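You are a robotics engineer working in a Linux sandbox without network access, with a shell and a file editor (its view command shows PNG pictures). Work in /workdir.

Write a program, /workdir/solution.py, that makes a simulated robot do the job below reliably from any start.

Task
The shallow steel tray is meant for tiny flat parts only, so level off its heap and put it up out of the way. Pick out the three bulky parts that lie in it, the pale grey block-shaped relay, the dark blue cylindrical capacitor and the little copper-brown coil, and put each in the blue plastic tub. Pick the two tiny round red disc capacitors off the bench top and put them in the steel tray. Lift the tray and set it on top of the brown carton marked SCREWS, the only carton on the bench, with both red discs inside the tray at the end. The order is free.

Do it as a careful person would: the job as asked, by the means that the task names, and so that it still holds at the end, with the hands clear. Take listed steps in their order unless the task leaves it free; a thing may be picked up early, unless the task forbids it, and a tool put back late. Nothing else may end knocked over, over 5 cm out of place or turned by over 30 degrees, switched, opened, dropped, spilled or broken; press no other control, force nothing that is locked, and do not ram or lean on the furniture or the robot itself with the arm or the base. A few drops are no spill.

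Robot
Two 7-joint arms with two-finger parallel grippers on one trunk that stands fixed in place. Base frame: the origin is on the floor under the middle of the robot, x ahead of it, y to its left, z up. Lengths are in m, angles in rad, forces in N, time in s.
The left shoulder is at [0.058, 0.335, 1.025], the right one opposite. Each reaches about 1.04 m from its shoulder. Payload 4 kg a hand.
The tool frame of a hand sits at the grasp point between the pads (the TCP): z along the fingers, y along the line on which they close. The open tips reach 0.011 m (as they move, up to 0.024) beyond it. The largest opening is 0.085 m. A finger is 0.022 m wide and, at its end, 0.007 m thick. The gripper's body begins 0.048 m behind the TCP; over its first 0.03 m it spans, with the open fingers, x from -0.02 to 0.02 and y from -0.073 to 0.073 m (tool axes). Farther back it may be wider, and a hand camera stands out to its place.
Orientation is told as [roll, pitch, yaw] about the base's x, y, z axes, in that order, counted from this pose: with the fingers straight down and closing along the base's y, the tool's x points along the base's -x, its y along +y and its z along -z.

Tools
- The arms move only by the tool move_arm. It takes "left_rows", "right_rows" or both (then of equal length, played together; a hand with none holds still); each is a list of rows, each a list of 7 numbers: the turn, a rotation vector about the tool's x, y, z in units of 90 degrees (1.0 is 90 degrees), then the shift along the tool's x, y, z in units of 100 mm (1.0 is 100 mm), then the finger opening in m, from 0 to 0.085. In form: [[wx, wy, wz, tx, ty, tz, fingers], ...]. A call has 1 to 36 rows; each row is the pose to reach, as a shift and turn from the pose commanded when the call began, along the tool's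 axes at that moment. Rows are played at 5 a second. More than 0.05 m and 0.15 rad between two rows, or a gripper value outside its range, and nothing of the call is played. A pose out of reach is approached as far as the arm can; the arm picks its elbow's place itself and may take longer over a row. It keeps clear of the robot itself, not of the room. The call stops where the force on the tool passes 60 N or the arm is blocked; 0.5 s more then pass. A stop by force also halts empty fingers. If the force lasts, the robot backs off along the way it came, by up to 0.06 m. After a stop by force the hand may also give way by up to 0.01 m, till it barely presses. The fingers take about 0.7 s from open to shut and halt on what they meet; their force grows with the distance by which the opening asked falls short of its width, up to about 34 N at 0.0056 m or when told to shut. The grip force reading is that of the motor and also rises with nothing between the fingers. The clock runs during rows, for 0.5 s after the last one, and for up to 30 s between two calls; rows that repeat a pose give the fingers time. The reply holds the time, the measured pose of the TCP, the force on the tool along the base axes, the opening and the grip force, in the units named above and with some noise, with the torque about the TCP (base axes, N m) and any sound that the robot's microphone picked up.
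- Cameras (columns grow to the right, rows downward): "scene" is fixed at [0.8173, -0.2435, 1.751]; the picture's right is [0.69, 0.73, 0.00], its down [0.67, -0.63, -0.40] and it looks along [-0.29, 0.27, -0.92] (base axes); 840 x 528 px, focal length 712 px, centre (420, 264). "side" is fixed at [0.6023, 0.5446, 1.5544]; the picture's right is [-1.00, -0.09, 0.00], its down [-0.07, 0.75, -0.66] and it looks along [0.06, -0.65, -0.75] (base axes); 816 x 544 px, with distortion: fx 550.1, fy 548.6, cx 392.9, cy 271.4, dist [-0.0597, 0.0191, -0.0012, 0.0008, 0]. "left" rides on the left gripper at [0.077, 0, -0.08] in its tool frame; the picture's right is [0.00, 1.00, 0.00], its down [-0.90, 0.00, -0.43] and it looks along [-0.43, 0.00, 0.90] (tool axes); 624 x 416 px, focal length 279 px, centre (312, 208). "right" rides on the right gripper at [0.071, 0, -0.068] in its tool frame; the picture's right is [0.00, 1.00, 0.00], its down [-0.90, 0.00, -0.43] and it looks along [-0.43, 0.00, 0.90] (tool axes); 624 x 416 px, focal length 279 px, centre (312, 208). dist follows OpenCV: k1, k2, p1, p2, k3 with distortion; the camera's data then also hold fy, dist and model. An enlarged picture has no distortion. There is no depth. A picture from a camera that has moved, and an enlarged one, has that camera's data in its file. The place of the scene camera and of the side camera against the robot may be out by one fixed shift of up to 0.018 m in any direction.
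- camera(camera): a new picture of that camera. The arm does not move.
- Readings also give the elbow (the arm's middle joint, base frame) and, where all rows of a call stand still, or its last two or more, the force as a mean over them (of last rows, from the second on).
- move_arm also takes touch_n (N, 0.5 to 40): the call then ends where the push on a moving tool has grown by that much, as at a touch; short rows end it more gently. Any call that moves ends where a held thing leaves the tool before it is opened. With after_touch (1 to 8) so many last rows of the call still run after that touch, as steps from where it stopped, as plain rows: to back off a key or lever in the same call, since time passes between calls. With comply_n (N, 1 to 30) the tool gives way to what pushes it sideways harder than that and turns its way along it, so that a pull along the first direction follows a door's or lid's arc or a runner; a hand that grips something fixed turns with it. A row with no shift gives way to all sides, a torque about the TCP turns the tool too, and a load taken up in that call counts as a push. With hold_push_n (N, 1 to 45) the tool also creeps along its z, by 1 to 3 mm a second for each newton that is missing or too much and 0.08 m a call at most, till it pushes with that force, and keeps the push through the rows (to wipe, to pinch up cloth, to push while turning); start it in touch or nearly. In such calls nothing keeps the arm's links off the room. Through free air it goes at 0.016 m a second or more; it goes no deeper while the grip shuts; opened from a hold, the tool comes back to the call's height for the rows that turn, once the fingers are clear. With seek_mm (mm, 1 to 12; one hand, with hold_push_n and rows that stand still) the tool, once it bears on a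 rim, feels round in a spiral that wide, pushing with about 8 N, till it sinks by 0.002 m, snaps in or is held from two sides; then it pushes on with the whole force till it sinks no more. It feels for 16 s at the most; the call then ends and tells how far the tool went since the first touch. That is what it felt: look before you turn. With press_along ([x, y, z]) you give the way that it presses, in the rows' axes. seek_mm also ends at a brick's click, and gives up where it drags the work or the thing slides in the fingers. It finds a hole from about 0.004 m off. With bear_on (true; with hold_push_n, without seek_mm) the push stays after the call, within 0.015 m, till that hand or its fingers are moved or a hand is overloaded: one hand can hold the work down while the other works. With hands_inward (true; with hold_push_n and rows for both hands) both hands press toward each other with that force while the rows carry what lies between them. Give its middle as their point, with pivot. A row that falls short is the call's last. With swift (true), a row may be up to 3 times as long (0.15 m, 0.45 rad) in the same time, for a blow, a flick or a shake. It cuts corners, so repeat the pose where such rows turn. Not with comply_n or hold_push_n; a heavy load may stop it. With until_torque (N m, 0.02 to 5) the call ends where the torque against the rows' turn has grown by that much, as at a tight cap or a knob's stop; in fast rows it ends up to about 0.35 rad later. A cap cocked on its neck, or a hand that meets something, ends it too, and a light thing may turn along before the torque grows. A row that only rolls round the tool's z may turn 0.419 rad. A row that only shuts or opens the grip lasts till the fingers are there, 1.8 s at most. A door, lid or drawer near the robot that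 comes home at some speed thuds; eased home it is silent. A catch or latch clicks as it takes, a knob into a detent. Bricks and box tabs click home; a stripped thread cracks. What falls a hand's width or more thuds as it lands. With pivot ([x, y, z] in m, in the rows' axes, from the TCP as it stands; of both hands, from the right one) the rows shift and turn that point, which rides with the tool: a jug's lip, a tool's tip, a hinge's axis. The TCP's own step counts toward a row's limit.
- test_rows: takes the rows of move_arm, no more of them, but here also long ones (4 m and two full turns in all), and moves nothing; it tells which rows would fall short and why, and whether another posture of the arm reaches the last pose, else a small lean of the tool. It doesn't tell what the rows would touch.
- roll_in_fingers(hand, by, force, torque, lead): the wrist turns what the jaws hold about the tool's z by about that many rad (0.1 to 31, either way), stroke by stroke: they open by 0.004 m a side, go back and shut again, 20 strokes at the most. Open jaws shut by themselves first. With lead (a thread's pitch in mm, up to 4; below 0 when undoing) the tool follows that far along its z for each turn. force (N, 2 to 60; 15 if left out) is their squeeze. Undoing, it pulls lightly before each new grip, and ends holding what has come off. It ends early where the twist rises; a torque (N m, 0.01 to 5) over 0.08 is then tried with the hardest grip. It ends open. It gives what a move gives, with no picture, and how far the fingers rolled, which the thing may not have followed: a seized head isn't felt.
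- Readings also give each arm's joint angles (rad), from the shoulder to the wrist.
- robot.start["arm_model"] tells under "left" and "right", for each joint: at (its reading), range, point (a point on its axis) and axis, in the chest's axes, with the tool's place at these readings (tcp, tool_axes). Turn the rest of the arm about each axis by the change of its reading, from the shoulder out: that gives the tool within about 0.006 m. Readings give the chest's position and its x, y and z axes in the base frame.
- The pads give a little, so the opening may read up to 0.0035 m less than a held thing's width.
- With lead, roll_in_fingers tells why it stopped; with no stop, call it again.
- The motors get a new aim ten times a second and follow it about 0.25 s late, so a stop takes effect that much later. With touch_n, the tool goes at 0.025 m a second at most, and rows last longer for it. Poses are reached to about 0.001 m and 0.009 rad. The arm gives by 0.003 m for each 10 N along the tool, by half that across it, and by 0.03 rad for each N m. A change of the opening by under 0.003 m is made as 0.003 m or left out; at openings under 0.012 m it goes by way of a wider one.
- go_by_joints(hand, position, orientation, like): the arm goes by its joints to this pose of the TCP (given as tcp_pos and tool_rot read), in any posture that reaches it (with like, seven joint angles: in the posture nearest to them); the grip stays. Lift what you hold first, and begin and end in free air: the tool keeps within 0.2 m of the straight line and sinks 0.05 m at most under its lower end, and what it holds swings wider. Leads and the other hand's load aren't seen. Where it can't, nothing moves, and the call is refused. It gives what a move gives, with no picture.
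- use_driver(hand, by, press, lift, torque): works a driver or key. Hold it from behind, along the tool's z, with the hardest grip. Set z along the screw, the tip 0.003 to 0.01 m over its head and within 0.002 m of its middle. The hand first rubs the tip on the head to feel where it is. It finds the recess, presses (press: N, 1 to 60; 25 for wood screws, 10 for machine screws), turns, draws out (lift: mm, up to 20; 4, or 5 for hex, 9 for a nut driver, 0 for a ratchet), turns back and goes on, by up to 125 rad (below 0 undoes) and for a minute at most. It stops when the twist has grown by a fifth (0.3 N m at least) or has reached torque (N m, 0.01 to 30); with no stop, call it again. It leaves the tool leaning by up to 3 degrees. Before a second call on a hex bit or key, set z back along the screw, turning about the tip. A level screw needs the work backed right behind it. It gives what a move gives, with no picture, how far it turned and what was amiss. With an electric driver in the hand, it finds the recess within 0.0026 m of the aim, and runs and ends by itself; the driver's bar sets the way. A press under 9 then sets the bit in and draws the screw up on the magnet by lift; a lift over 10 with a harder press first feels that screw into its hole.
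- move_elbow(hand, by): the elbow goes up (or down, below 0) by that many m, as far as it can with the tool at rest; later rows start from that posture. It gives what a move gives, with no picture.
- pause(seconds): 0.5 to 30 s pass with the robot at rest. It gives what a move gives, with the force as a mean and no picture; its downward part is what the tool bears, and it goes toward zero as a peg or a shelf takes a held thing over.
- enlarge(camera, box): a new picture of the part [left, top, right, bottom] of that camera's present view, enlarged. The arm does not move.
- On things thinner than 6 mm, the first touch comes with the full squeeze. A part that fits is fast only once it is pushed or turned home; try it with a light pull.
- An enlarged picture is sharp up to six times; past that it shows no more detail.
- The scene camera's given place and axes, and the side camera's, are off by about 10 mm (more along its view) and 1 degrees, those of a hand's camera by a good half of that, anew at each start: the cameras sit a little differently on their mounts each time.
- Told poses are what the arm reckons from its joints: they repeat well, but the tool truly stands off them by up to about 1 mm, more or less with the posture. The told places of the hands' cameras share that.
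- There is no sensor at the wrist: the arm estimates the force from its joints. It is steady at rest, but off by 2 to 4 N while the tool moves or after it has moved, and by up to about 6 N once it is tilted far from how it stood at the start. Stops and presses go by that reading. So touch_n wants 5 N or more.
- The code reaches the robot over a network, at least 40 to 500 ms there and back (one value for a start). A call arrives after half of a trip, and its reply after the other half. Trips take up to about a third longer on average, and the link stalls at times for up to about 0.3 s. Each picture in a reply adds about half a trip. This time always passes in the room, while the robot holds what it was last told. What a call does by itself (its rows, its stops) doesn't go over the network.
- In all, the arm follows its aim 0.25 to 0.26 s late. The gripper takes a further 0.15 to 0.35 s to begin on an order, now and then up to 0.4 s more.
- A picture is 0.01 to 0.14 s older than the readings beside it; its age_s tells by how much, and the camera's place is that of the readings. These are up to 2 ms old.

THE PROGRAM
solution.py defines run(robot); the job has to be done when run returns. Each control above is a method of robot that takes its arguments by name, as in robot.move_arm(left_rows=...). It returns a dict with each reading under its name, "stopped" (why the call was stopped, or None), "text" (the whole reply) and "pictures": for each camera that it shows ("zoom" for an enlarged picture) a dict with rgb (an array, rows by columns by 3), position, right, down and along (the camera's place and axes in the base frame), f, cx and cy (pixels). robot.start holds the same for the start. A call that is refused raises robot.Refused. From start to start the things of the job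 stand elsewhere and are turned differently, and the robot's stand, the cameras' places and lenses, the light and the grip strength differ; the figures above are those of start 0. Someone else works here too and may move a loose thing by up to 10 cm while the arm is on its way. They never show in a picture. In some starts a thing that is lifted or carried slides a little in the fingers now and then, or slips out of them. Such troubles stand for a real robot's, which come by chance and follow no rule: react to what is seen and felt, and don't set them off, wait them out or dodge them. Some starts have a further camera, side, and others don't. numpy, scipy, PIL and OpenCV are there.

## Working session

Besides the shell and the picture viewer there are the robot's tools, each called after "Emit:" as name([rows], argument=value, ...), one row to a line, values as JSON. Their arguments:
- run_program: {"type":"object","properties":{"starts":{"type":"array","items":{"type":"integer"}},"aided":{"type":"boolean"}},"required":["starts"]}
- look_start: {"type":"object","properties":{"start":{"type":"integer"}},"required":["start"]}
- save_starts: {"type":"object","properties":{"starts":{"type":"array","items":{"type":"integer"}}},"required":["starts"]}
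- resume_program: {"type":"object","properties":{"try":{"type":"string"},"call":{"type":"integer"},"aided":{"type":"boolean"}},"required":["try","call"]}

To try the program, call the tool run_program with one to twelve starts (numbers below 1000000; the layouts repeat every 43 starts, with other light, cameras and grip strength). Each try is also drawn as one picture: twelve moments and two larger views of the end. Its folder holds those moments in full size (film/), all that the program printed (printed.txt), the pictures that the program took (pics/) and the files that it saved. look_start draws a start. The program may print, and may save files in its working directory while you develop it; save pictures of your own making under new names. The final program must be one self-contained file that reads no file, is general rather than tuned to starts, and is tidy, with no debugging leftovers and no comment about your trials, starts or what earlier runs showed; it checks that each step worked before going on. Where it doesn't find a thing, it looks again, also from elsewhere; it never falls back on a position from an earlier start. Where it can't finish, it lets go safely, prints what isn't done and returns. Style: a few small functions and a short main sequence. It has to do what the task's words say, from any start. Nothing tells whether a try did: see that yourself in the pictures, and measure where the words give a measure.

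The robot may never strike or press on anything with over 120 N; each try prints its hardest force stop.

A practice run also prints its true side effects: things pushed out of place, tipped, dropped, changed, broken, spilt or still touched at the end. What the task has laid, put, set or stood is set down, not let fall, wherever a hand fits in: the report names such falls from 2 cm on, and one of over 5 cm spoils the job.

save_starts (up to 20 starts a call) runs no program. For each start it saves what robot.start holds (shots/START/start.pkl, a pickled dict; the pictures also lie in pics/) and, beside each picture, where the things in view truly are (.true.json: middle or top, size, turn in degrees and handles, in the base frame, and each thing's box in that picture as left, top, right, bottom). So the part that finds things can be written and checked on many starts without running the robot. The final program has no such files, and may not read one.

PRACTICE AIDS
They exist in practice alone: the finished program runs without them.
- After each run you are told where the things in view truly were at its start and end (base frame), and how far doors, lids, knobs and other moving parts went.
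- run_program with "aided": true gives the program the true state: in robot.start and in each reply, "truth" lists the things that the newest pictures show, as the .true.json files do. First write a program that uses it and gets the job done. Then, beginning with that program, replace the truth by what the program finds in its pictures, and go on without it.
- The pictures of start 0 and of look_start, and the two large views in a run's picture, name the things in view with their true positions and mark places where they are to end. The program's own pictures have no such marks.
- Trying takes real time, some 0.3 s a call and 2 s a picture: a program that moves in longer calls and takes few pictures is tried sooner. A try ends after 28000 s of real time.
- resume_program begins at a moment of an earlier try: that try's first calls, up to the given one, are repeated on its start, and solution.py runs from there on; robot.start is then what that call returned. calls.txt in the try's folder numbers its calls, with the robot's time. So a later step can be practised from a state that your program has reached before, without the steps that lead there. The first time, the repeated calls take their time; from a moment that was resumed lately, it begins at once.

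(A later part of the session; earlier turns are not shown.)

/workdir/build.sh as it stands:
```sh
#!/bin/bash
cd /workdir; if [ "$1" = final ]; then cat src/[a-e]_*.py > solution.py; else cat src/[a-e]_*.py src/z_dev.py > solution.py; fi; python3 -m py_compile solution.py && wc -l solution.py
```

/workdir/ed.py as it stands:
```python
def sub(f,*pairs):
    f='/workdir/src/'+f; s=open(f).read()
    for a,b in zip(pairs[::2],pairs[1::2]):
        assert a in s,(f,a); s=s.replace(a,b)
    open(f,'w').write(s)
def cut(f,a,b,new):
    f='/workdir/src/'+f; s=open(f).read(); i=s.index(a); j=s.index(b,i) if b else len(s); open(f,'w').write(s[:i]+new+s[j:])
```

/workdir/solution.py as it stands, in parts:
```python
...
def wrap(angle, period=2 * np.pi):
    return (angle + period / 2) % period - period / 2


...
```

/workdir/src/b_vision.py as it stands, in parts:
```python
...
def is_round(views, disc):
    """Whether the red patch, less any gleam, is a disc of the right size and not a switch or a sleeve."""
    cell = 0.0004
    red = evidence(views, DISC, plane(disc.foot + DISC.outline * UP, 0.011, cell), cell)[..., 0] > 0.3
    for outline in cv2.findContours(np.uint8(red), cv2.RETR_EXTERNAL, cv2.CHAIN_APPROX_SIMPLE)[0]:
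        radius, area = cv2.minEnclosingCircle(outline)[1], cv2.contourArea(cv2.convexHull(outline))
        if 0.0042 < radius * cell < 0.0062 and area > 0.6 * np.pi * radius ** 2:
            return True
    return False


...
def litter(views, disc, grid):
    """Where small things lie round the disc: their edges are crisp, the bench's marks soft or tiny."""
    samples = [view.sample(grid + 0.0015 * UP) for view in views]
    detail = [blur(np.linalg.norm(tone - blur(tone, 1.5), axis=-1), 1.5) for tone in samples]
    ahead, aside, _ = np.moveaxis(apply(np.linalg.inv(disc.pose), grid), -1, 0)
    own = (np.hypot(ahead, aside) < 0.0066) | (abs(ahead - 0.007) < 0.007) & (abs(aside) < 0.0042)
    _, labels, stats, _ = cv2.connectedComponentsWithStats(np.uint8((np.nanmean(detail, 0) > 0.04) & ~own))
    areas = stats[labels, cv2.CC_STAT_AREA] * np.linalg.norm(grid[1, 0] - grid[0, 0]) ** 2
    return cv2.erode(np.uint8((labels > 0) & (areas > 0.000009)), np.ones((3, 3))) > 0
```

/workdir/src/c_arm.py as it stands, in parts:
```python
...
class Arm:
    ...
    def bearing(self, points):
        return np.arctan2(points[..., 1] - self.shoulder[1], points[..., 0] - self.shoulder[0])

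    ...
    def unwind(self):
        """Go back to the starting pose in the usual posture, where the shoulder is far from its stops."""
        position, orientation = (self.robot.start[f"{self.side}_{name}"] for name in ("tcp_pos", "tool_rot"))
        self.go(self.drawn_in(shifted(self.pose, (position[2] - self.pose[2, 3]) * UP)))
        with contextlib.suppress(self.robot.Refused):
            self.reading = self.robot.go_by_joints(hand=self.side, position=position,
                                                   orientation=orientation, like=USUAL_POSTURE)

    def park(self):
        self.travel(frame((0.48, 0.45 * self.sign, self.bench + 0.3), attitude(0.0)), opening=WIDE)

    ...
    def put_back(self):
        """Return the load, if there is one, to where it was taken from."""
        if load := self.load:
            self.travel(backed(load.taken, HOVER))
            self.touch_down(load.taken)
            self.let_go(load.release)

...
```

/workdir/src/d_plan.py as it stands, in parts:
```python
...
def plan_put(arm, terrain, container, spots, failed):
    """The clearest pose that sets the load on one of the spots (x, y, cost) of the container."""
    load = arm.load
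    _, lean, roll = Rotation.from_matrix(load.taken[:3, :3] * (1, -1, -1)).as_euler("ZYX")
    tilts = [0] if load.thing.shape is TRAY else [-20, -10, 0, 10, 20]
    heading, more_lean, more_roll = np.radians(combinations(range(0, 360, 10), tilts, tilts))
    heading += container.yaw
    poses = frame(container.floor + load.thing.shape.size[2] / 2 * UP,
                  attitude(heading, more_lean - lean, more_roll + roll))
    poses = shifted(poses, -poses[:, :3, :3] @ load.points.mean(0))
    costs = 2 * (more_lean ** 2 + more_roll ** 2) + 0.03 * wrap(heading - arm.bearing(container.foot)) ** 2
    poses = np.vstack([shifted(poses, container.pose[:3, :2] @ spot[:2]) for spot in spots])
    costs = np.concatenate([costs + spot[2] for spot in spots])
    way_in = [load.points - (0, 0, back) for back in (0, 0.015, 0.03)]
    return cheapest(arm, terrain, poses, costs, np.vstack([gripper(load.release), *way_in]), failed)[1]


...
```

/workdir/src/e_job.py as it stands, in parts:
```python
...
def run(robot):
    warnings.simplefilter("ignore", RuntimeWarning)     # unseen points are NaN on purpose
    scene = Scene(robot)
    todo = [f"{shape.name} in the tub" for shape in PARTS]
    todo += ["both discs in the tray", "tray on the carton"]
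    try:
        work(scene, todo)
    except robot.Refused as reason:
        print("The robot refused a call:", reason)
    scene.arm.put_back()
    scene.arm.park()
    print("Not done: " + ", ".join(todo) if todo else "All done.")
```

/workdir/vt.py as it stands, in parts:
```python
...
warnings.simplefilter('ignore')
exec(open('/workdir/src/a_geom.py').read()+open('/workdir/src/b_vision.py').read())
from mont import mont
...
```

```bash
cd /workdir && python3 - <<'EOF'
from ed import sub
sub('b_vision.py','''"""Whether the red patch, less any gleam, is a disc of the right size and not a switch or a sleeve."""''','''"""Whether the red patch is a disc of the right size, and not a switch or a sleeve."""''')
sub('b_vision.py','''    _, labels, stats, _ = cv2.connectedComponentsWithStats(np.uint8((np.nanmean(detail, 0) > 0.04) & ~own))
''','''    crisp = (np.nanmean(detail, 0) > 0.04) & ~own
    _, labels, stats, _ = cv2.connectedComponentsWithStats(np.uint8(crisp))
''')
sub('c_arm.py','''"""Go back to the starting pose in the usual posture, where the shoulder is far from its stops."""
        position, orientation = (self.robot.start[f"{self.side}_{name}"] for name in ("tcp_pos", "tool_rot"))
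''','''"""Go back to the starting pose in the usual posture, far from the shoulder's stops."""
        position = self.robot.start[f"{self.side}_tcp_pos"]
        orientation = self.robot.start[f"{self.side}_tool_rot"]
''')
sub('d_plan.py','''    costs = 2 * (more_lean ** 2 + more_roll ** 2) + 0.03 * wrap(heading - arm.bearing(container.foot)) ** 2
''','''    spin = wrap(heading - arm.bearing(container.foot))
    costs = 2 * (more_lean ** 2 + more_roll ** 2) + 0.03 * spin ** 2
''')
sub('e_job.py','''    scene.arm.put_back()
    scene.arm.park()
    print(''','''    with contextlib.suppress(robot.Refused):
        scene.arm.put_back()
        scene.arm.park()
    print(''')
EOF
./build.sh final && awk 'length>105{print FILENAME": "FNR": "length}' solution.py; cp solution.py final_v1.py
```

```text
1020 solution.py
```

Emit:
run_program(starts=[1000,1001,1002,1003,1004,1005,1006,1007,1008,1009,1010,1011])

```text
start 1000: the program ran to its end; ended at 441 s after 263 calls; force stops 0; side effects: none; picture: runs/037_start1000/film.png
truly, at the start (base frame, m): relay middle [0.77, -0.01, 0.775], turned 180.0 degrees; blue parts tub middle [0.65, -0.125, 0.78], turned 180.0 degrees; capacitor middle [0.692, -0.006, 0.771], turned -90.0 degrees; choke coil middle [0.734, -0.012, 0.77], turned 180.0 degrees; disc capacitor middle [0.879, 0.127, 0.762], turned -153.0 degrees; parts tray middle [0.73, -0.01, 0.77], turned 175.0 degrees; disc capacitor middle [0.789, 0.215, 0.762], turned -94.0 degrees; spares box middle [0.74, -0.271, 0.805], turned 88.0 degrees; far socket switch middle [0.573, 0.345, 0.798], turned to -10.0 degrees (shut -10.0, open 10.0); black plug adapter middle [0.564, 0.401, 0.812], turned -120.0 degrees; iron rest middle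 [0.615, 0.12, 0.782], turned -92.0 degrees; heat sink middle [0.624, 0.284, 0.775], turned -130.0 degrees; middle socket switch middle [0.596, 0.383, 0.798], turned to -10.0 degrees (shut -10.0, open 10.0); extension board middle [0.579, 0.392, 0.778], turned -120.0 degrees; orange iron plug middle [0.59, 0.434, 0.808], turned -120.0 degrees; near socket switch middle [0.617, 0.419, 0.798], turned to -10.0 degrees (shut -10.0, open 10.0)
truly, at the end (base frame, m): relay middle [0.676, -0.117, 0.775], turned -111.0 degrees; blue parts tub middle [0.651, -0.123, 0.78], turned 179.0 degrees; capacitor middle [0.634, -0.13, 0.771], turned 81.0 degrees; choke coil middle [0.615, -0.122, 0.77], turned -180.0 degrees; disc capacitor middle [0.707, -0.273, 0.856], turned 163.0 degrees; parts tray middle [0.742, -0.271, 0.86], turned -173.0 degrees; disc capacitor middle [0.747, -0.27, 0.856], turned -24.0 degrees; spares box middle [0.74, -0.271, 0.805], turned 88.0 degrees; black plug adapter middle [0.564, 0.401, 0.812], turned -120.0 degrees; orange iron plug middle [0.59, 0.434, 0.808], turned -120.0 degrees; middle socket switch middle [0.596, 0.383, 0.798], turned to -10.0 degrees (shut -10.0, open 10.0); near socket switch middle [0.617, 0.419, 0.798], turned to -10.0 degrees (shut -10.0, open 10.0); far socket switch middle [0.573, 0.345, 0.798], turned to -10.0 degrees (shut -10.0, open 10.0); extension board middle [0.579, 0.392, 0.778], turned -120.0 degrees; soldering iron middle [0.621, 0.349, 0.773], turned -123.0 degrees; silver capacitor middle [0.679, 0.388, 0.767], turned -150.0 degrees
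truly, parts that move: far socket switch turns from -10 (shut) to 10 (open) degrees: -10 at the start, -10 to -10 on the way, -10 at the end; middle socket switch turns from -10 (shut) to 10 (open) degrees: -10 at the start, -10 to -10 on the way, -10 at the end; near socket switch turns from -10 (shut) to 10 (open) degrees: -10 at the start, -10 to -10 on the way, -10 at the end; sprung battery contact slides from 0 (shut) to 4 (open) mm: -0 at the start, -0 to -0 on the way, -0 at the end; tester switch turns from -10 (shut) to 10 (open) degrees: -10 at the start, -10 to -10 on the way, -10 at the end; black test button slides from 0 (shut) to 1 (open) mm: -0 at the start, -0 to -0 on the way, -0 at the end; mains switch turns from -10 (shut) to 10 (open) degrees: 10 at the start, 10 to 10 on the way, 10 at the end; red slider slides from 0 (shut) to 12 (open) mm: -0 at the start, -0 to -0 on the way, -0 at the end
All done.

start 1001: the program ran to its end; ended at 705 s after 401 calls; force stops 0; side effects: none; picture: runs/037_start1001/film.png
truly, at the start (base frame, m): relay middle [0.72, -0.01, 0.775], turned 180.0 degrees; blue parts tub middle [0.797, -0.188, 0.78], turned 133.0 degrees; capacitor middle [0.642, -0.006, 0.771], turned -90.0 degrees; choke coil middle [0.684, -0.012, 0.77], turned 180.0 degrees; disc capacitor middle [0.671, 0.087, 0.762], turned -21.0 degrees; parts tray middle [0.68, -0.01, 0.77], turned 175.0 degrees; disc capacitor middle [0.802, 0.368, 0.762], turned -145.0 degrees; spares box middle [0.601, -0.189, 0.805], turned -173.0 degrees; far socket switch middle [0.523, 0.345, 0.798], turned to -10.0 degrees (shut -10.0, open 10.0); black plug adapter middle [0.514, 0.401, 0.812], turned -120.0 degrees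; iron rest middle [0.565, 0.12, 0.782], turned -92.0 degrees; heat sink middle [0.574, 0.284, 0.775], turned -130.0 degrees; middle socket switch middle [0.546, 0.383, 0.798], turned to -10.0 degrees (shut -10.0, open 10.0); orange iron plug middle [0.54, 0.434, 0.808], turned -120.0 degrees; extension board middle [0.529, 0.392, 0.778], turned -120.0 degrees; near socket switch middle [0.567, 0.419, 0.798], turned to -10.0 degrees (shut -10.0, open 10.0)
truly, at the end (base frame, m): relay middle [0.822, -0.205, 0.775], turned -155.0 degrees; blue parts tub middle [0.798, -0.187, 0.78], turned 132.0 degrees; capacitor middle [0.798, -0.183, 0.771], turned 159.0 degrees; choke coil middle [0.775, -0.162, 0.77], turned 143.0 degrees; disc capacitor middle [0.652, 0.104, 0.762], turned 17.0 degrees; parts tray middle [0.602, -0.191, 0.86], turned 107.0 degrees; disc capacitor middle [0.601, -0.187, 0.856], turned 93.0 degrees; spares box middle [0.601, -0.189, 0.805], turned -173.0 degrees; black plug adapter middle [0.514, 0.401, 0.812], turned -120.0 degrees; orange iron plug middle [0.54, 0.434, 0.808], turned -120.0 degrees; near socket switch middle [0.567, 0.419, 0.798], turned to -10.0 degrees (shut -10.0, open 10.0); middle socket switch middle [0.546, 0.383, 0.798], turned to -10.0 degrees (shut -10.0, open 10.0); far socket switch middle [0.523, 0.345, 0.798], turned to -10.0 degrees (shut -10.0, open 10.0); extension board middle [0.529, 0.392, 0.778], turned -120.0 degrees; soldering iron middle [0.571, 0.349, 0.773], turned -123.0 degrees; silver capacitor middle [0.629, 0.388, 0.767], turned -150.0 degrees
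truly, parts that move: far socket switch turns from -10 (shut) to 10 (open) degrees: -10 at the start, -10 to -10 on the way, -10 at the end; middle socket switch turns from -10 (shut) to 10 (open) degrees: -10 at the start, -10 to -10 on the way, -10 at the end; near socket switch turns from -10 (shut) to 10 (open) degrees: -10 at the start, -10 to -10 on the way, -10 at the end; sprung battery contact slides from 0 (shut) to 4 (open) mm: -0 at the start, -0 to -0 on the way, -0 at the end; black test button slides from 0 (shut) to 1 (open) mm: -0 at the start, -0 to -0 on the way, -0 at the end; tester switch turns from -10 (shut) to 10 (open) degrees: -10 at the start, -10 to -10 on the way, -10 at the end; mains switch turns from -10 (shut) to 10 (open) degrees: 10 at the start, 10 to 10 on the way, 10 at the end; red slider slides from 0 (shut) to 12 (open) mm: -0 at the start, -0 to -0 on the way, -0 at the end
Not done: both discs in the tray

start 1002: the program ran to its end; ended at 396 s after 253 calls; force stops 0; side effects: none; picture: runs/037_start1002/film.png
truly, at the start (base frame, m): relay middle [0.72, -0.01, 0.775], turned 180.0 degrees; blue parts tub middle [0.622, -0.142, 0.78], turned 176.0 degrees; capacitor middle [0.642, -0.006, 0.771], turned -90.0 degrees; choke coil middle [0.684, -0.012, 0.77], turned 180.0 degrees; disc capacitor middle [0.678, 0.252, 0.762], turned -79.0 degrees; parts tray middle [0.68, -0.01, 0.77], turned 175.0 degrees; disc capacitor middle [0.795, 0.3, 0.762], turned 65.0 degrees; spares box middle [0.641, -0.289, 0.805], turned -82.0 degrees; far socket switch middle [0.523, 0.345, 0.798], turned to -10.0 degrees (shut -10.0, open 10.0); black plug adapter middle [0.514, 0.401, 0.812], turned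 -120.0 degrees; middle socket switch middle [0.546, 0.383, 0.798], turned to -10.0 degrees (shut -10.0, open 10.0); heat sink middle [0.574, 0.284, 0.775], turned -130.0 degrees; orange iron plug middle [0.54, 0.434, 0.808], turned -120.0 degrees; extension board middle [0.529, 0.392, 0.778], turned -120.0 degrees; near socket switch middle [0.567, 0.419, 0.798], turned to -10.0 degrees (shut -10.0, open 10.0); iron rest middle [0.565, 0.12, 0.782], turned -92.0 degrees
truly, at the end (base frame, m): relay middle [0.647, -0.137, 0.775], turned -105.0 degrees; blue parts tub middle [0.622, -0.142, 0.78], turned 176.0 degrees; capacitor middle [0.608, -0.146, 0.771], turned -124.0 degrees; choke coil middle [0.588, -0.137, 0.77], turned -174.0 degrees; disc capacitor middle [0.645, -0.322, 0.856], turned -100.0 degrees; parts tray middle [0.642, -0.289, 0.86], turned -83.0 degrees; disc capacitor middle [0.645, -0.283, 0.856], turned 78.0 degrees; spares box middle [0.641, -0.289, 0.805], turned -82.0 degrees; black plug adapter middle [0.514, 0.401, 0.812], turned -120.0 degrees; orange iron plug middle [0.54, 0.434, 0.808], turned -120.0 degrees; near socket switch middle [0.567, 0.419, 0.798], turned to -10.0 degrees (shut -10.0, open 10.0); middle socket switch middle [0.546, 0.383, 0.798], turned to -10.0 degrees (shut -10.0, open 10.0); far socket switch middle [0.523, 0.345, 0.798], turned to -10.0 degrees (shut -10.0, open 10.0); extension board middle [0.529, 0.392, 0.778], turned -120.0 degrees; soldering iron middle [0.571, 0.349, 0.773], turned -123.0 degrees; silver capacitor middle [0.629, 0.388, 0.767], turned -150.0 degrees
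truly, parts that move: far socket switch turns from -10 (shut) to 10 (open) degrees: -10 at the start, -10 to -10 on the way, -10 at the end; middle socket switch turns from -10 (shut) to 10 (open) degrees: -10 at the start, -10 to -10 on the way, -10 at the end; near socket switch turns from -10 (shut) to 10 (open) degrees: -10 at the start, -10 to -10 on the way, -10 at the end; sprung battery contact slides from 0 (shut) to 4 (open) mm: -0 at the start, -0 to -0 on the way, -0 at the end; black test button slides from 0 (shut) to 1 (open) mm: -0 at the start, -0 to -0 on the way, -0 at the end; tester switch turns from -10 (shut) to 10 (open) degrees: -10 at the start, -10 to -10 on the way, -10 at the end; mains switch turns from -10 (shut) to 10 (open) degrees: 10 at the start, 10 to 10 on the way, 10 at the end; red slider slides from 0 (shut) to 12 (open) mm: -0 at the start, -0 to -0 on the way, -0 at the end
All done.

start 1003: the program ran to its end; ended at 411 s after 270 calls; force stops 0; side effects: none; picture: runs/037_start1003/film.png
truly, at the start (base frame, m): relay middle [0.72, -0.01, 0.775], turned 180.0 degrees; blue parts tub middle [0.6, -0.125, 0.78], turned 180.0 degrees; capacitor middle [0.642, -0.006, 0.771], turned -90.0 degrees; choke coil middle [0.684, -0.012, 0.77], turned 180.0 degrees; disc capacitor middle [0.797, 0.245, 0.762], turned -109.0 degrees; parts tray middle [0.68, -0.01, 0.77], turned 175.0 degrees; disc capacitor middle [0.699, 0.292, 0.762], turned -129.0 degrees; spares box middle [0.589, -0.274, 0.805], turned 80.0 degrees; far socket switch middle [0.523, 0.345, 0.798], turned to -10.0 degrees (shut -10.0, open 10.0); black plug adapter middle [0.514, 0.401, 0.812], turned -120.0 degrees;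 iron rest middle [0.565, 0.12, 0.782], turned -92.0 degrees; middle socket switch middle [0.546, 0.383, 0.798], turned to -10.0 degrees (shut -10.0, open 10.0); mains switch middle [0.478, -0.284, 0.637], turned to 10.0 degrees (shut -10.0, open 10.0); heat sink middle [0.574, 0.284, 0.775], turned -130.0 degrees; sprung battery contact middle [0.792, 0.009, 0.785], slid to -0.0 (shut 0.0, open 0.004); orange iron plug middle [0.54, 0.434, 0.808], turned -120.0 degrees
truly, at the end (base frame, m): relay middle [0.625, -0.119, 0.775], turned -110.0 degrees; blue parts tub middle [0.6, -0.125, 0.78], turned 180.0 degrees; capacitor middle [0.592, -0.131, 0.771], turned -117.0 degrees; choke coil middle [0.574, -0.127, 0.77], turned 160.0 degrees; disc capacitor middle [0.62, -0.268, 0.856], turned 177.0 degrees; parts tray middle [0.592, -0.274, 0.86], turned -169.0 degrees; disc capacitor middle [0.591, -0.275, 0.856], turned 173.0 degrees; spares box middle [0.589, -0.274, 0.805], turned 80.0 degrees; black plug adapter middle [0.514, 0.401, 0.812], turned -120.0 degrees; orange iron plug middle [0.54, 0.434, 0.808], turned -120.0 degrees; near socket switch middle [0.567, 0.419, 0.798], turned to -10.0 degrees (shut -10.0, open 10.0); middle socket switch middle [0.546, 0.383, 0.798], turned to -10.0 degrees (shut -10.0, open 10.0); far socket switch middle [0.523, 0.345, 0.798], turned to -10.0 degrees (shut -10.0, open 10.0); extension board middle [0.529, 0.392, 0.778], turned -120.0 degrees; soldering iron middle [0.571, 0.349, 0.773], turned -123.0 degrees; silver capacitor middle [0.629, 0.388, 0.767], turned -150.0 degrees
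truly, parts that move: far socket switch turns from -10 (shut) to 10 (open) degrees: -10 at the start, -10 to -10 on the way, -10 at the end; middle socket switch turns from -10 (shut) to 10 (open) degrees: -10 at the start, -10 to -10 on the way, -10 at the end; mains switch turns from -10 (shut) to 10 (open) degrees: 10 at the start, 10 to 10 on the way, 10 at the end; sprung battery contact slides from 0 (shut) to 4 (open) mm: -0 at the start, -0 to -0 on the way, -0 at the end; near socket switch turns from -10 (shut) to 10 (open) degrees: -10 at the start, -10 to -10 on the way, -10 at the end; black test button slides from 0 (shut) to 1 (open) mm: -0 at the start, -0 to -0 on the way, -0 at the end; tester switch turns from -10 (shut) to 10 (open) degrees: -10 at the start, -10 to -10 on the way, -10 at the end; red slider slides from 0 (shut) to 12 (open) mm: -0 at the start, -0 to -0 on the way, -0 at the end
All done.

start 1004: the program ran to its end; ended at 549 s after 296 calls; force stops 0; side effects: none; picture: runs/037_start1004/film.png
truly, at the start (base frame, m): relay middle [0.77, -0.01, 0.775], turned -180.0 degrees; blue parts tub middle [0.84, -0.175, 0.78], turned -150.0 degrees; capacitor middle [0.692, -0.006, 0.771], turned -90.0 degrees; choke coil middle [0.734, -0.012, 0.77], turned -180.0 degrees; disc capacitor middle [0.738, 0.278, 0.762], turned -53.0 degrees; parts tray middle [0.73, -0.01, 0.77], turned 175.0 degrees; disc capacitor middle [0.793, 0.08, 0.762], turned 63.0 degrees; spares box middle [0.64, -0.201, 0.805], turned 12.0 degrees; iron rest middle [0.615, 0.12, 0.782], turned -92.0 degrees; far socket switch middle [0.573, 0.345, 0.798], turned to -10.0 degrees (shut -10.0, open 10.0); heat sink middle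 [0.624, 0.284, 0.775], turned -130.0 degrees; black plug adapter middle [0.564, 0.401, 0.812], turned -120.0 degrees; middle socket switch middle [0.595, 0.383, 0.798], turned to -10.0 degrees (shut -10.0, open 10.0); extension board middle [0.578, 0.393, 0.778], turned -120.0 degrees; AV line tester middle [0.73, 0.15, 0.777], turned -176.0 degrees; orange iron plug middle [0.59, 0.434, 0.808], turned -120.0 degrees
truly, at the end (base frame, m): relay middle [0.87, -0.172, 0.775], turned 141.0 degrees; blue parts tub middle [0.837, -0.183, 0.78], turned -150.0 degrees; capacitor middle [0.841, -0.185, 0.771], turned 170.0 degrees; choke coil middle [0.813, -0.199, 0.77], turned -150.0 degrees; disc capacitor middle [0.617, -0.207, 0.856], turned -10.0 degrees; parts tray middle [0.642, -0.201, 0.86], turned -169.0 degrees; disc capacitor middle [0.636, -0.205, 0.856], turned -93.0 degrees; spares box middle [0.64, -0.201, 0.805], turned 12.0 degrees; black plug adapter middle [0.564, 0.401, 0.812], turned -120.0 degrees; orange iron plug middle [0.59, 0.434, 0.808], turned -120.0 degrees; middle socket switch middle [0.595, 0.383, 0.798], turned to -10.0 degrees (shut -10.0, open 10.0); far socket switch middle [0.573, 0.345, 0.798], turned to -10.0 degrees (shut -10.0, open 10.0); near socket switch middle [0.616, 0.419, 0.798], turned to -10.0 degrees (shut -10.0, open 10.0); extension board middle [0.578, 0.393, 0.778], turned -120.0 degrees; soldering iron middle [0.621, 0.35, 0.773], turned -123.0 degrees; silver capacitor middle [0.679, 0.389, 0.767], turned -150.0 degrees
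truly, parts that move: far socket switch turns from -10 (shut) to 10 (open) degrees: -10 at the start, -10 to -10 on the way, -10 at the end; middle socket switch turns from -10 (shut) to 10 (open) degrees: -10 at the start, -10 to -10 on the way, -10 at the end; near socket switch turns from -10 (shut) to 10 (open) degrees: -10 at the start, -10 to -10 on the way, -10 at the end; sprung battery contact slides from 0 (shut) to 4 (open) mm: -0 at the start, -0 to -0 on the way, -0 at the end; tester switch turns from -10 (shut) to 10 (open) degrees: -10 at the start, -10 to -10 on the way, -10 at the end; black test button slides from 0 (shut) to 1 (open) mm: -0 at the start, -0 to -0 on the way, -0 at the end; mains switch turns from -10 (shut) to 10 (open) degrees: 10 at the start, 10 to 10 on the way, 10 at the end; red slider slides from 0 (shut) to 12 (open) mm: -0 at the start, -0 to -0 on the way, -0 at the end
All done.

start 1005: the program ran to its end; ended at 430 s after 234 calls; force stops 0; side effects: none; picture: runs/037_start1005/film.png
truly, at the start (base frame, m): relay middle [0.72, -0.01, 0.775], turned 180.0 degrees; blue parts tub middle [0.6, -0.125, 0.78], turned 180.0 degrees; capacitor middle [0.642, -0.006, 0.771], turned -90.0 degrees; choke coil middle [0.684, -0.012, 0.77], turned 180.0 degrees; disc capacitor middle [0.816, 0.335, 0.762], turned -90.0 degrees; parts tray middle [0.68, -0.01, 0.77], turned 175.0 degrees; disc capacitor middle [0.798, 0.404, 0.762], turned 100.0 degrees; spares box middle [0.6, -0.286, 0.805], turned 174.0 degrees; far socket switch middle [0.523, 0.345, 0.798], turned to -10.0 degrees (shut -10.0, open 10.0); black plug adapter middle [0.514, 0.401, 0.812], turned -120.0 degrees; iron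 rest middle [0.565, 0.12, 0.782], turned -92.0 degrees; heat sink middle [0.574, 0.284, 0.775], turned -130.0 degrees; middle socket switch middle [0.546, 0.383, 0.798], turned to -10.0 degrees (shut -10.0, open 10.0); extension board middle [0.529, 0.392, 0.778], turned -120.0 degrees; orange iron plug middle [0.54, 0.434, 0.808], turned -120.0 degrees; near socket switch middle [0.567, 0.419, 0.798], turned to -10.0 degrees (shut -10.0, open 10.0)
truly, at the end (base frame, m): relay middle [0.625, -0.117, 0.775], turned -110.0 degrees; blue parts tub middle [0.6, -0.125, 0.78], turned 180.0 degrees; capacitor middle [0.591, -0.124, 0.771], turned 151.0 degrees; choke coil middle [0.568, -0.127, 0.77], turned -89.0 degrees; disc capacitor middle [0.632, -0.29, 0.856], turned 167.0 degrees; parts tray middle [0.603, -0.29, 0.86], turned -176.0 degrees; disc capacitor middle [0.602, -0.288, 0.856], turned 157.0 degrees; spares box middle [0.6, -0.286, 0.805], turned 174.0 degrees; black plug adapter middle [0.514, 0.401, 0.812], turned -120.0 degrees; orange iron plug middle [0.54, 0.434, 0.808], turned -120.0 degrees; near socket switch middle [0.567, 0.419, 0.798], turned to -10.0 degrees (shut -10.0, open 10.0); middle socket switch middle [0.546, 0.383, 0.798], turned to -10.0 degrees (shut -10.0, open 10.0); far socket switch middle [0.523, 0.345, 0.798], turned to -10.0 degrees (shut -10.0, open 10.0); extension board middle [0.529, 0.392, 0.778], turned -120.0 degrees; soldering iron middle [0.571, 0.349, 0.773], turned -123.0 degrees; silver capacitor middle [0.629, 0.388, 0.767], turned -150.0 degrees
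truly, parts that move: far socket switch turns from -10 (shut) to 10 (open) degrees: -10 at the start, -10 to -10 on the way, -10 at the end; middle socket switch turns from -10 (shut) to 10 (open) degrees: -10 at the start, -10 to -10 on the way, -10 at the end; near socket switch turns from -10 (shut) to 10 (open) degrees: -10 at the start, -10 to -10 on the way, -10 at the end; sprung battery contact slides from 0 (shut) to 4 (open) mm: -0 at the start, -0 to -0 on the way, -0 at the end; black test button slides from 0 (shut) to 1 (open) mm: -0 at the start, -0 to -0 on the way, -0 at the end; tester switch turns from -10 (shut) to 10 (open) degrees: -10 at the start, -10 to -10 on the way, -10 at the end; mains switch turns from -10 (shut) to 10 (open) degrees: 10 at the start, 10 to 10 on the way, 10 at the end; red slider slides from 0 (shut) to 12 (open) mm: -0 at the start, -0 to -0 on the way, -0 at the end
All done.

start 1006: the program ran to its end; ended at 373 s after 244 calls; force stops 0; side effects: none; picture: runs/037_start1006/film.png
truly, at the start (base frame, m): relay middle [0.72, 0.04, 0.775], turned -180.0 degrees; blue parts tub middle [0.6, -0.075, 0.78], turned -180.0 degrees; capacitor middle [0.642, 0.044, 0.771], turned -90.0 degrees; choke coil middle [0.684, 0.038, 0.77], turned -180.0 degrees; disc capacitor middle [0.682, 0.266, 0.762], turned -15.0 degrees; parts tray middle [0.68, 0.04, 0.77], turned 175.0 degrees; disc capacitor middle [0.736, 0.407, 0.762], turned -77.0 degrees; spares box middle [0.717, -0.209, 0.805], turned 84.0 degrees; far socket switch middle [0.523, 0.395, 0.798], turned to -10.0 degrees (shut -10.0, open 10.0); black plug adapter middle [0.514, 0.451, 0.812], turned -120.0 degrees; middle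 socket switch middle [0.545, 0.433, 0.798], turned to -10.0 degrees (shut -10.0, open 10.0); heat sink middle [0.574, 0.334, 0.775], turned -130.0 degrees; iron rest middle [0.565, 0.17, 0.782], turned -92.0 degrees; orange iron plug middle [0.54, 0.484, 0.808], turned -120.0 degrees; extension board middle [0.528, 0.443, 0.778], turned -120.0 degrees; near socket switch middle [0.566, 0.469, 0.798], turned to -10.0 degrees (shut -10.0, open 10.0)
truly, at the end (base frame, m): relay middle [0.63, -0.06, 0.775], turned -86.0 degrees; blue parts tub middle [0.602, -0.074, 0.78], turned 180.0 degrees; capacitor middle [0.597, -0.074, 0.771], turned -170.0 degrees; choke coil middle [0.563, -0.074, 0.77], turned -180.0 degrees; disc capacitor middle [0.739, -0.203, 0.856], turned -6.0 degrees; parts tray middle [0.721, -0.209, 0.86], turned -165.0 degrees; disc capacitor middle [0.703, -0.221, 0.856], turned -97.0 degrees; spares box middle [0.717, -0.209, 0.805], turned 84.0 degrees; black plug adapter middle [0.514, 0.451, 0.812], turned -120.0 degrees; orange iron plug middle [0.54, 0.484, 0.808], turned -120.0 degrees; middle socket switch middle [0.545, 0.433, 0.798], turned to -10.0 degrees (shut -10.0, open 10.0); far socket switch middle [0.523, 0.395, 0.798], turned to -10.0 degrees (shut -10.0, open 10.0); near socket switch middle [0.566, 0.469, 0.798], turned to -10.0 degrees (shut -10.0, open 10.0); extension board middle [0.528, 0.443, 0.778], turned -120.0 degrees; soldering iron middle [0.571, 0.4, 0.773], turned -123.0 degrees; silver capacitor middle [0.629, 0.439, 0.767], turned -150.0 degrees
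truly, parts that move: far socket switch turns from -10 (shut) to 10 (open) degrees: -10 at the start, -10 to -10 on the way, -10 at the end; middle socket switch turns from -10 (shut) to 10 (open) degrees: -10 at the start, -10 to -10 on the way, -10 at the end; near socket switch turns from -10 (shut) to 10 (open) degrees: -10 at the start, -10 to -10 on the way, -10 at the end; sprung battery contact slides from 0 (shut) to 4 (open) mm: -0 at the start, -0 to -0 on the way, -0 at the end; mains switch turns from -10 (shut) to 10 (open) degrees: 10 at the start, 10 to 10 on the way, 10 at the end; tester switch turns from -10 (shut) to 10 (open) degrees: -10 at the start, -10 to -10 on the way, -10 at the end; black test button slides from 0 (shut) to 1 (open) mm: -0 at the start, -0 to -0 on the way, -0 at the end; red slider slides from 0 (shut) to 12 (open) mm: -0 at the start, -0 to -0 on the way, -0 at the end
All done.

start 1007: the program ran to its end; ended at 410 s after 251 calls; force stops 0; side effects: none; picture: runs/037_start1007/film.png
truly, at the start (base frame, m): relay middle [0.72, -0.01, 0.775], turned 180.0 degrees; blue parts tub middle [0.562, -0.171, 0.78], turned 116.0 degrees; capacitor middle [0.642, -0.006, 0.771], turned -90.0 degrees; choke coil middle [0.684, -0.012, 0.77], turned 180.0 degrees; disc capacitor middle [0.783, 0.373, 0.762], turned -31.0 degrees; parts tray middle [0.68, -0.01, 0.77], turned 175.0 degrees; disc capacitor middle [0.774, 0.442, 0.762], turned 38.0 degrees; spares box middle [0.795, -0.217, 0.805], turned -105.0 degrees; far socket switch middle [0.523, 0.345, 0.798], turned to -10.0 degrees (shut -10.0, open 10.0); black plug adapter middle [0.514, 0.401, 0.812], turned -120.0 degrees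; iron rest middle [0.565, 0.12, 0.782], turned -92.0 degrees; middle socket switch middle [0.546, 0.383, 0.798], turned to -10.0 degrees (shut -10.0, open 10.0); heat sink middle [0.574, 0.284, 0.775], turned -130.0 degrees; orange iron plug middle [0.54, 0.434, 0.808], turned -120.0 degrees; extension board middle [0.529, 0.392, 0.778], turned -120.0 degrees; near socket switch middle [0.567, 0.419, 0.798], turned to -10.0 degrees (shut -10.0, open 10.0)
truly, at the end (base frame, m): relay middle [0.579, -0.19, 0.775], turned -174.0 degrees; blue parts tub middle [0.562, -0.171, 0.78], turned 116.0 degrees; capacitor middle [0.555, -0.155, 0.771], turned -94.0 degrees; choke coil middle [0.541, -0.132, 0.77], turned -64.0 degrees; disc capacitor middle [0.8, -0.216, 0.856], turned -14.0 degrees; parts tray middle [0.797, -0.218, 0.86], turned -176.0 degrees; disc capacitor middle [0.769, -0.222, 0.856], turned -17.0 degrees; spares box middle [0.795, -0.217, 0.805], turned -105.0 degrees; black plug adapter middle [0.514, 0.401, 0.812], turned -120.0 degrees; orange iron plug middle [0.54, 0.434, 0.808], turned -120.0 degrees; near socket switch middle [0.567, 0.419, 0.798], turned to -10.0 degrees (shut -10.0, open 10.0); middle socket switch middle [0.546, 0.383, 0.798], turned to -10.0 degrees (shut -10.0, open 10.0); far socket switch middle [0.523, 0.345, 0.798], turned to -10.0 degrees (shut -10.0, open 10.0); extension board middle [0.529, 0.392, 0.778], turned -120.0 degrees; soldering iron middle [0.571, 0.349, 0.773], turned -123.0 degrees; silver capacitor middle [0.629, 0.388, 0.767], turned -150.0 degrees
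truly, parts that move: far socket switch turns from -10 (shut) to 10 (open) degrees: -10 at the start, -10 to -10 on the way, -10 at the end; middle socket switch turns from -10 (shut) to 10 (open) degrees: -10 at the start, -10 to -10 on the way, -10 at the end; near socket switch turns from -10 (shut) to 10 (open) degrees: -10 at the start, -10 to -10 on the way, -10 at the end; sprung battery contact slides from 0 (shut) to 4 (open) mm: -0 at the start, -0 to -0 on the way, -0 at the end; black test button slides from 0 (shut) to 1 (open) mm: -0 at the start, -0 to -0 on the way, -0 at the end; tester switch turns from -10 (shut) to 10 (open) degrees: -10 at the start, -10 to -10 on the way, -10 at the end; mains switch turns from -10 (shut) to 10 (open) degrees: 10 at the start, 10 to 10 on the way, 10 at the end; red slider slides from 0 (shut) to 12 (open) mm: -0 at the start, -0 to -0 on the way, -0 at the end
All done.

start 1008: the program ran to its end; ended at 371 s after 229 calls; force stops 0; side effects: none; picture: runs/037_start1008/film.png
truly, at the start (base frame, m): relay middle [0.72, -0.01, 0.775], turned 180.0 degrees; blue parts tub middle [0.788, -0.19, 0.78], turned -121.0 degrees; capacitor middle [0.642, -0.006, 0.771], turned -90.0 degrees; choke coil middle [0.684, -0.012, 0.77], turned 180.0 degrees; disc capacitor middle [0.766, 0.128, 0.762], turned 104.0 degrees; parts tray middle [0.68, -0.01, 0.77], turned 175.0 degrees; disc capacitor middle [0.705, 0.304, 0.762], turned -136.0 degrees; spares box middle [0.627, -0.195, 0.805], turned 2.0 degrees; far socket switch middle [0.523, 0.345, 0.798], turned to -10.0 degrees (shut -10.0, open 10.0); black plug adapter middle [0.514, 0.401, 0.812], turned -120.0 degrees;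 heat sink middle [0.574, 0.284, 0.775], turned -130.0 degrees; middle socket switch middle [0.546, 0.383, 0.798], turned to -10.0 degrees (shut -10.0, open 10.0); iron rest middle [0.565, 0.12, 0.782], turned -92.0 degrees; orange iron plug middle [0.54, 0.434, 0.808], turned -120.0 degrees; extension board middle [0.529, 0.392, 0.778], turned -120.0 degrees; screw middle [0.623, 0.315, 0.762], turned 130.0 degrees
truly, at the end (base frame, m): relay middle [0.812, -0.172, 0.775], turned 172.0 degrees; blue parts tub middle [0.789, -0.19, 0.78], turned -120.0 degrees; capacitor middle [0.789, -0.195, 0.771], turned -119.0 degrees; choke coil middle [0.77, -0.22, 0.77], turned -142.0 degrees; disc capacitor middle [0.599, -0.195, 0.856], turned -10.0 degrees; parts tray middle [0.628, -0.195, 0.86], turned -169.0 degrees; disc capacitor middle [0.625, -0.194, 0.856], turned 166.0 degrees; spares box middle [0.627, -0.195, 0.805], turned 2.0 degrees; black plug adapter middle [0.514, 0.401, 0.812], turned -120.0 degrees; orange iron plug middle [0.54, 0.434, 0.808], turned -120.0 degrees; near socket switch middle [0.567, 0.419, 0.798], turned to -10.0 degrees (shut -10.0, open 10.0); middle socket switch middle [0.546, 0.383, 0.798], turned to -10.0 degrees (shut -10.0, open 10.0); far socket switch middle [0.523, 0.345, 0.798], turned to -10.0 degrees (shut -10.0, open 10.0); extension board middle [0.529, 0.392, 0.778], turned -120.0 degrees; soldering iron middle [0.571, 0.349, 0.773], turned -123.0 degrees; silver capacitor middle [0.629, 0.388, 0.767], turned -150.0 degrees
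truly, parts that move: far socket switch turns from -10 (shut) to 10 (open) degrees: -10 at the start, -10 to -10 on the way, -10 at the end; middle socket switch turns from -10 (shut) to 10 (open) degrees: -10 at the start, -10 to -10 on the way, -10 at the end; near socket switch turns from -10 (shut) to 10 (open) degrees: -10 at the start, -10 to -10 on the way, -10 at the end; sprung battery contact slides from 0 (shut) to 4 (open) mm: -0 at the start, -0 to -0 on the way, -0 at the end; black test button slides from 0 (shut) to 1 (open) mm: -0 at the start, -0 to -0 on the way, -0 at the end; tester switch turns from -10 (shut) to 10 (open) degrees: -10 at the start, -10 to -10 on the way, -10 at the end; mains switch turns from -10 (shut) to 10 (open) degrees: 10 at the start, 10 to 10 on the way, 10 at the end; red slider slides from 0 (shut) to 12 (open) mm: -0 at the start, -0 to -0 on the way, -0 at the end
All done.

start 1009: the program ran to its end; ended at 405 s after 235 calls; force stops 0; side effects: none; picture: runs/037_start1009/film.png
truly, at the start (base frame, m): relay middle [0.77, 0.04, 0.775], turned 180.0 degrees; blue parts tub middle [0.65, -0.075, 0.78], turned 180.0 degrees; capacitor middle [0.692, 0.044, 0.771], turned -90.0 degrees; choke coil middle [0.734, 0.038, 0.77], turned 180.0 degrees; disc capacitor middle [0.78, 0.278, 0.764], turned 91.0 degrees; parts tray middle [0.73, 0.04, 0.77], turned 175.0 degrees; disc capacitor middle [0.88, 0.379, 0.762], turned -11.0 degrees; spares box middle [0.623, -0.238, 0.805], turned -173.0 degrees; far socket switch middle [0.573, 0.395, 0.798], turned to -10.0 degrees (shut -10.0, open 10.0); black plug adapter middle [0.564, 0.451, 0.812], turned -120.0 degrees; middle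 socket switch middle [0.596, 0.433, 0.798], turned to -10.0 degrees (shut -10.0, open 10.0); heat sink middle [0.624, 0.334, 0.775], turned -130.0 degrees; iron rest middle [0.615, 0.17, 0.782], turned -92.0 degrees; orange iron plug middle [0.59, 0.484, 0.808], turned -120.0 degrees; extension board middle [0.579, 0.442, 0.778], turned -120.0 degrees; near socket switch middle [0.617, 0.469, 0.798], turned to -10.0 degrees (shut -10.0, open 10.0)
truly, at the end (base frame, m): relay middle [0.675, -0.068, 0.775], turned -110.0 degrees; blue parts tub middle [0.652, -0.076, 0.78], turned -180.0 degrees; capacitor middle [0.649, -0.089, 0.771], turned 101.0 degrees; choke coil middle [0.622, -0.074, 0.77], turned 179.0 degrees; disc capacitor middle [0.595, -0.238, 0.856], turned 75.0 degrees; parts tray middle [0.622, -0.239, 0.86], turned -173.0 degrees; disc capacitor middle [0.627, -0.24, 0.856], turned -1.0 degrees; spares box middle [0.623, -0.238, 0.805], turned -173.0 degrees; black plug adapter middle [0.564, 0.451, 0.812], turned -120.0 degrees; orange iron plug middle [0.59, 0.484, 0.808], turned -120.0 degrees; far socket switch middle [0.573, 0.395, 0.798], turned to -10.0 degrees (shut -10.0, open 10.0); middle socket switch middle [0.596, 0.433, 0.798], turned to -10.0 degrees (shut -10.0, open 10.0); near socket switch middle [0.617, 0.469, 0.798], turned to -10.0 degrees (shut -10.0, open 10.0); extension board middle [0.579, 0.442, 0.778], turned -120.0 degrees; soldering iron middle [0.621, 0.399, 0.773], turned -123.0 degrees; heat sink middle [0.624, 0.334, 0.775], turned -130.0 degrees
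truly, parts that move: far socket switch turns from -10 (shut) to 10 (open) degrees: -10 at the start, -10 to -10 on the way, -10 at the end; middle socket switch turns from -10 (shut) to 10 (open) degrees: -10 at the start, -10 to -10 on the way, -10 at the end; near socket switch turns from -10 (shut) to 10 (open) degrees: -10 at the start, -10 to -10 on the way, -10 at the end; sprung battery contact slides from 0 (shut) to 4 (open) mm: -0 at the start, -0 to -0 on the way, -0 at the end; mains switch turns from -10 (shut) to 10 (open) degrees: 10 at the start, 10 to 10 on the way, 10 at the end; tester switch turns from -10 (shut) to 10 (open) degrees: -10 at the start, -10 to -10 on the way, -10 at the end; black test button slides from 0 (shut) to 1 (open) mm: -0 at the start, -0 to -0 on the way, -0 at the end; red slider slides from 0 (shut) to 12 (open) mm: -0 at the start, -0 to -0 on the way, -0 at the end
All done.

start 1010: the program ran to its end; ended at 438 s after 263 calls; force stops 0; side effects: none; picture: runs/037_start1010/film.png
truly, at the start (base frame, m): relay middle [0.72, 0.04, 0.775], turned 180.0 degrees; blue parts tub middle [0.568, -0.09, 0.78], turned 18.0 degrees; capacitor middle [0.642, 0.044, 0.771], turned -90.0 degrees; choke coil middle [0.684, 0.038, 0.77], turned 180.0 degrees; disc capacitor middle [0.783, 0.451, 0.762], turned -158.0 degrees; parts tray middle [0.68, 0.04, 0.77], turned 175.0 degrees; disc capacitor middle [0.767, 0.183, 0.762], turned -154.0 degrees; spares box middle [0.789, -0.223, 0.805], turned -95.0 degrees; iron rest middle [0.565, 0.17, 0.782], turned -92.0 degrees; far socket switch middle [0.523, 0.395, 0.798], turned to -10.0 degrees (shut -10.0, open 10.0); heat sink middle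 [0.574, 0.334, 0.775], turned -130.0 degrees; black plug adapter middle [0.514, 0.451, 0.812], turned -120.0 degrees; middle socket switch middle [0.546, 0.433, 0.798], turned to -10.0 degrees (shut -10.0, open 10.0); AV line tester middle [0.68, 0.2, 0.777], turned -176.0 degrees; tester switch middle [0.715, 0.212, 0.795], turned to -10.0 degrees (shut -10.0, open 10.0); extension board middle [0.529, 0.442, 0.778], turned -120.0 degrees
truly, at the end (base frame, m): relay middle [0.597, -0.08, 0.775], turned -78.0 degrees; blue parts tub middle [0.569, -0.089, 0.78], turned 17.0 degrees; capacitor middle [0.565, -0.088, 0.771], turned -164.0 degrees; choke coil middle [0.535, -0.097, 0.77], turned -164.0 degrees; disc capacitor middle [0.76, -0.225, 0.856], turned 160.0 degrees; parts tray middle [0.794, -0.223, 0.86], turned -174.0 degrees; disc capacitor middle [0.793, -0.224, 0.856], turned 170.0 degrees; spares box middle [0.789, -0.223, 0.805], turned -95.0 degrees; black plug adapter middle [0.514, 0.451, 0.812], turned -120.0 degrees; orange iron plug middle [0.54, 0.484, 0.808], turned -120.0 degrees; middle socket switch middle [0.546, 0.433, 0.798], turned to -10.0 degrees (shut -10.0, open 10.0); far socket switch middle [0.523, 0.395, 0.798], turned to -10.0 degrees (shut -10.0, open 10.0); near socket switch middle [0.567, 0.469, 0.798], turned to -10.0 degrees (shut -10.0, open 10.0); extension board middle [0.529, 0.442, 0.778], turned -120.0 degrees; soldering iron middle [0.571, 0.399, 0.773], turned -123.0 degrees; silver capacitor middle [0.629, 0.438, 0.767], turned -150.0 degrees
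truly, parts that move: far socket switch turns from -10 (shut) to 10 (open) degrees: -10 at the start, -10 to -10 on the way, -10 at the end; middle socket switch turns from -10 (shut) to 10 (open) degrees: -10 at the start, -10 to -10 on the way, -10 at the end; tester switch turns from -10 (shut) to 10 (open) degrees: -10 at the start, -10 to -10 on the way, -10 at the end; near socket switch turns from -10 (shut) to 10 (open) degrees: -10 at the start, -10 to -10 on the way, -10 at the end; sprung battery contact slides from 0 (shut) to 4 (open) mm: -0 at the start, -0 to -0 on the way, -0 at the end; mains switch turns from -10 (shut) to 10 (open) degrees: 10 at the start, 10 to 10 on the way, 10 at the end; black test button slides from 0 (shut) to 1 (open) mm: -0 at the start, -0 to -0 on the way, -0 at the end; red slider slides from 0 (shut) to 12 (open) mm: -0 at the start, -0 to -0 on the way, -0 at the end
All done.

start 1011: the program ran to its end; ended at 461 s after 253 calls; force stops 0; side effects: none; picture: runs/037_start1011/film.png
truly, at the start (base frame, m): relay middle [0.72, -0.06, 0.775], turned 180.0 degrees; blue parts tub middle [0.582, -0.289, 0.78], turned -12.0 degrees; capacitor middle [0.642, -0.056, 0.771], turned -90.0 degrees; choke coil middle [0.684, -0.062, 0.77], turned 180.0 degrees; disc capacitor middle [0.728, 0.261, 0.762], turned 61.0 degrees; parts tray middle [0.68, -0.06, 0.77], turned 175.0 degrees; disc capacitor middle [0.775, 0.192, 0.762], turned -51.0 degrees; spares box middle [0.836, -0.324, 0.805], turned -54.0 degrees; far socket switch middle [0.523, 0.295, 0.798], turned to -10.0 degrees (shut -10.0, open 10.0); black plug adapter middle [0.514, 0.351, 0.812], turned -120.0 degrees;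 middle socket switch middle [0.545, 0.333, 0.798], turned to -10.0 degrees (shut -10.0, open 10.0); heat sink middle [0.574, 0.234, 0.775], turned -130.0 degrees; orange iron plug middle [0.54, 0.384, 0.808], turned -120.0 degrees; extension board middle [0.529, 0.342, 0.778], turned -120.0 degrees; near socket switch middle [0.567, 0.369, 0.798], turned to -10.0 degrees (shut -10.0, open 10.0); iron rest middle [0.565, 0.07, 0.782], turned -92.0 degrees
truly, at the end (base frame, m): relay middle [0.608, -0.286, 0.775], turned -123.0 degrees; blue parts tub middle [0.583, -0.29, 0.78], turned -12.0 degrees; capacitor middle [0.574, -0.29, 0.771], turned 169.0 degrees; choke coil middle [0.544, -0.282, 0.77], turned 176.0 degrees; disc capacitor middle [0.804, -0.329, 0.856], turned -115.0 degrees; parts tray middle [0.838, -0.324, 0.86], turned 177.0 degrees; disc capacitor middle [0.843, -0.325, 0.856], turned -31.0 degrees; spares box middle [0.836, -0.324, 0.805], turned -54.0 degrees; orange iron plug middle [0.54, 0.384, 0.808], turned -120.0 degrees; black plug adapter middle [0.514, 0.351, 0.812], turned -120.0 degrees; near socket switch middle [0.567, 0.369, 0.798], turned to -10.0 degrees (shut -10.0, open 10.0); middle socket switch middle [0.545, 0.333, 0.798], turned to -10.0 degrees (shut -10.0, open 10.0); extension board middle [0.529, 0.342, 0.778], turned -120.0 degrees; far socket switch middle [0.523, 0.295, 0.798], turned to -10.0 degrees (shut -10.0, open 10.0); soldering iron middle [0.571, 0.299, 0.773], turned -123.0 degrees; insulated spade terminal middle [0.629, 0.361, 0.763], turned -110.0 degrees
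truly, parts that move: far socket switch turns from -10 (shut) to 10 (open) degrees: -10 at the start, -10 to -10 on the way, -10 at the end; middle socket switch turns from -10 (shut) to 10 (open) degrees: -10 at the start, -10 to -10 on the way, -10 at the end; near socket switch turns from -10 (shut) to 10 (open) degrees: -10 at the start, -10 to -10 on the way, -10 at the end; sprung battery contact slides from 0 (shut) to 4 (open) mm: -0 at the start, -0 to -0 on the way, -0 at the end; black test button slides from 0 (shut) to 1 (open) mm: -0 at the start, -0 to -0 on the way, -0 at the end; tester switch turns from -10 (shut) to 10 (open) degrees: -10 at the start, -10 to -10 on the way, -10 at the end; mains switch turns from -10 (shut) to 10 (open) degrees: 10 at the start, 10 to 10 on the way, 10 at the end; red slider slides from 0 (shut) to 12 (open) mm: -0 at the start, -0 to -0 on the way, -0 at the end
All done.
```

```bash
cd /workdir; ls runs/037_start1001 runs/037_start1001/pics | head -20; ls runs/037_start1001/pics/*.png | wc -l; sed -n 130,401p runs/037_start1001/calls.txt | grep -v move_arm | awk '{printf "%s:%s ",$1,$4}'; cat mont.py; grep -l "" runs/*/dev.txt | awk -F'start' '{split($2,a,"/"); if (a[1]%43==12) print $0}'
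```

```text
runs/037_start1001:
calls.txt
film
film.png
pics
printed.txt
solution.py

runs/037_start1001/pics:
000_left.json
000_left.png
000_right.json
000_right.png
000_scene.json
000_scene.png
000_side.json
000_side.png
004_right.json
004_right.png
007_right.json
131
131:camera 133:camera 135:camera 137:enlarge 139:enlarge 141:enlarge 145:enlarge 152:camera 155:camera 161:camera 163:camera 165:camera 167:enlarge 169:enlarge 171:enlarge 175:enlarge 185:camera 187:camera 189:camera 191:enlarge 193:enlarge 195:enlarge 197:enlarge 199:enlarge 201:enlarge 203:enlarge 205:enlarge 207:enlarge 211:enlarge 219:enlarge 221:enlarge 223:enlarge 227:enlarge 231:enlarge 233:enlarge 235:enlarge 239:enlarge 247:enlarge 249:enlarge 251:enlarge 255:enlarge 259:enlarge 261:enlarge 263:enlarge 267:enlarge 275:enlarge 277:enlarge 279:enlarge 283:enlarge 287:enlarge 289:enlarge 291:enlarge 295:enlarge 303:enlarge 305:enlarge 307:enlarge 311:enlarge 315:enlarge 317:enlarge 319:enlarge 323:enlarge 331:enlarge 333:enlarge 335:enlarge 339:enlarge 343:enlarge 345:enlarge 347:enlarge 351:enlarge 359:enlarge 361:enlarge 363:enlarge 367:enlarge 372:camera 374:camera 376:camera 380:camera 387:camera 390:camera 396:camera 398:camera 400:camera import cv2, numpy as np, sys
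def mont(files,out,cols,w=None):
    ims=[cv2.imread(f) if isinstance(f,str) else f for f in files]
    if w: ims=[cv2.resize(i,(w,int(i.shape[0]*w/i.shape[1])),interpolation=cv2.INTER_AREA if w<i.shape[1] else cv2.INTER_CUBIC) for i in ims]
    H=max(i.shape[0] for i in ims); W=max(i.shape[1] for i in ims)
    rows=(len(ims)+cols-1)//cols
    M=np.zeros((rows*H,cols*W,3),np.uint8)
    for k,i in enumerate(ims):
        M[k//cols*H:k//cols*H+i.shape[0],k%cols*W:k%cols*W+i.shape[1]]=i
    cv2.imwrite(out,M)
if __name__=='__main__':
    mont(sys.argv[4:],sys.argv[1],int(sys.argv[2]),int(sys.argv[3]) or None)
runs/013_start12/dev.txt
```

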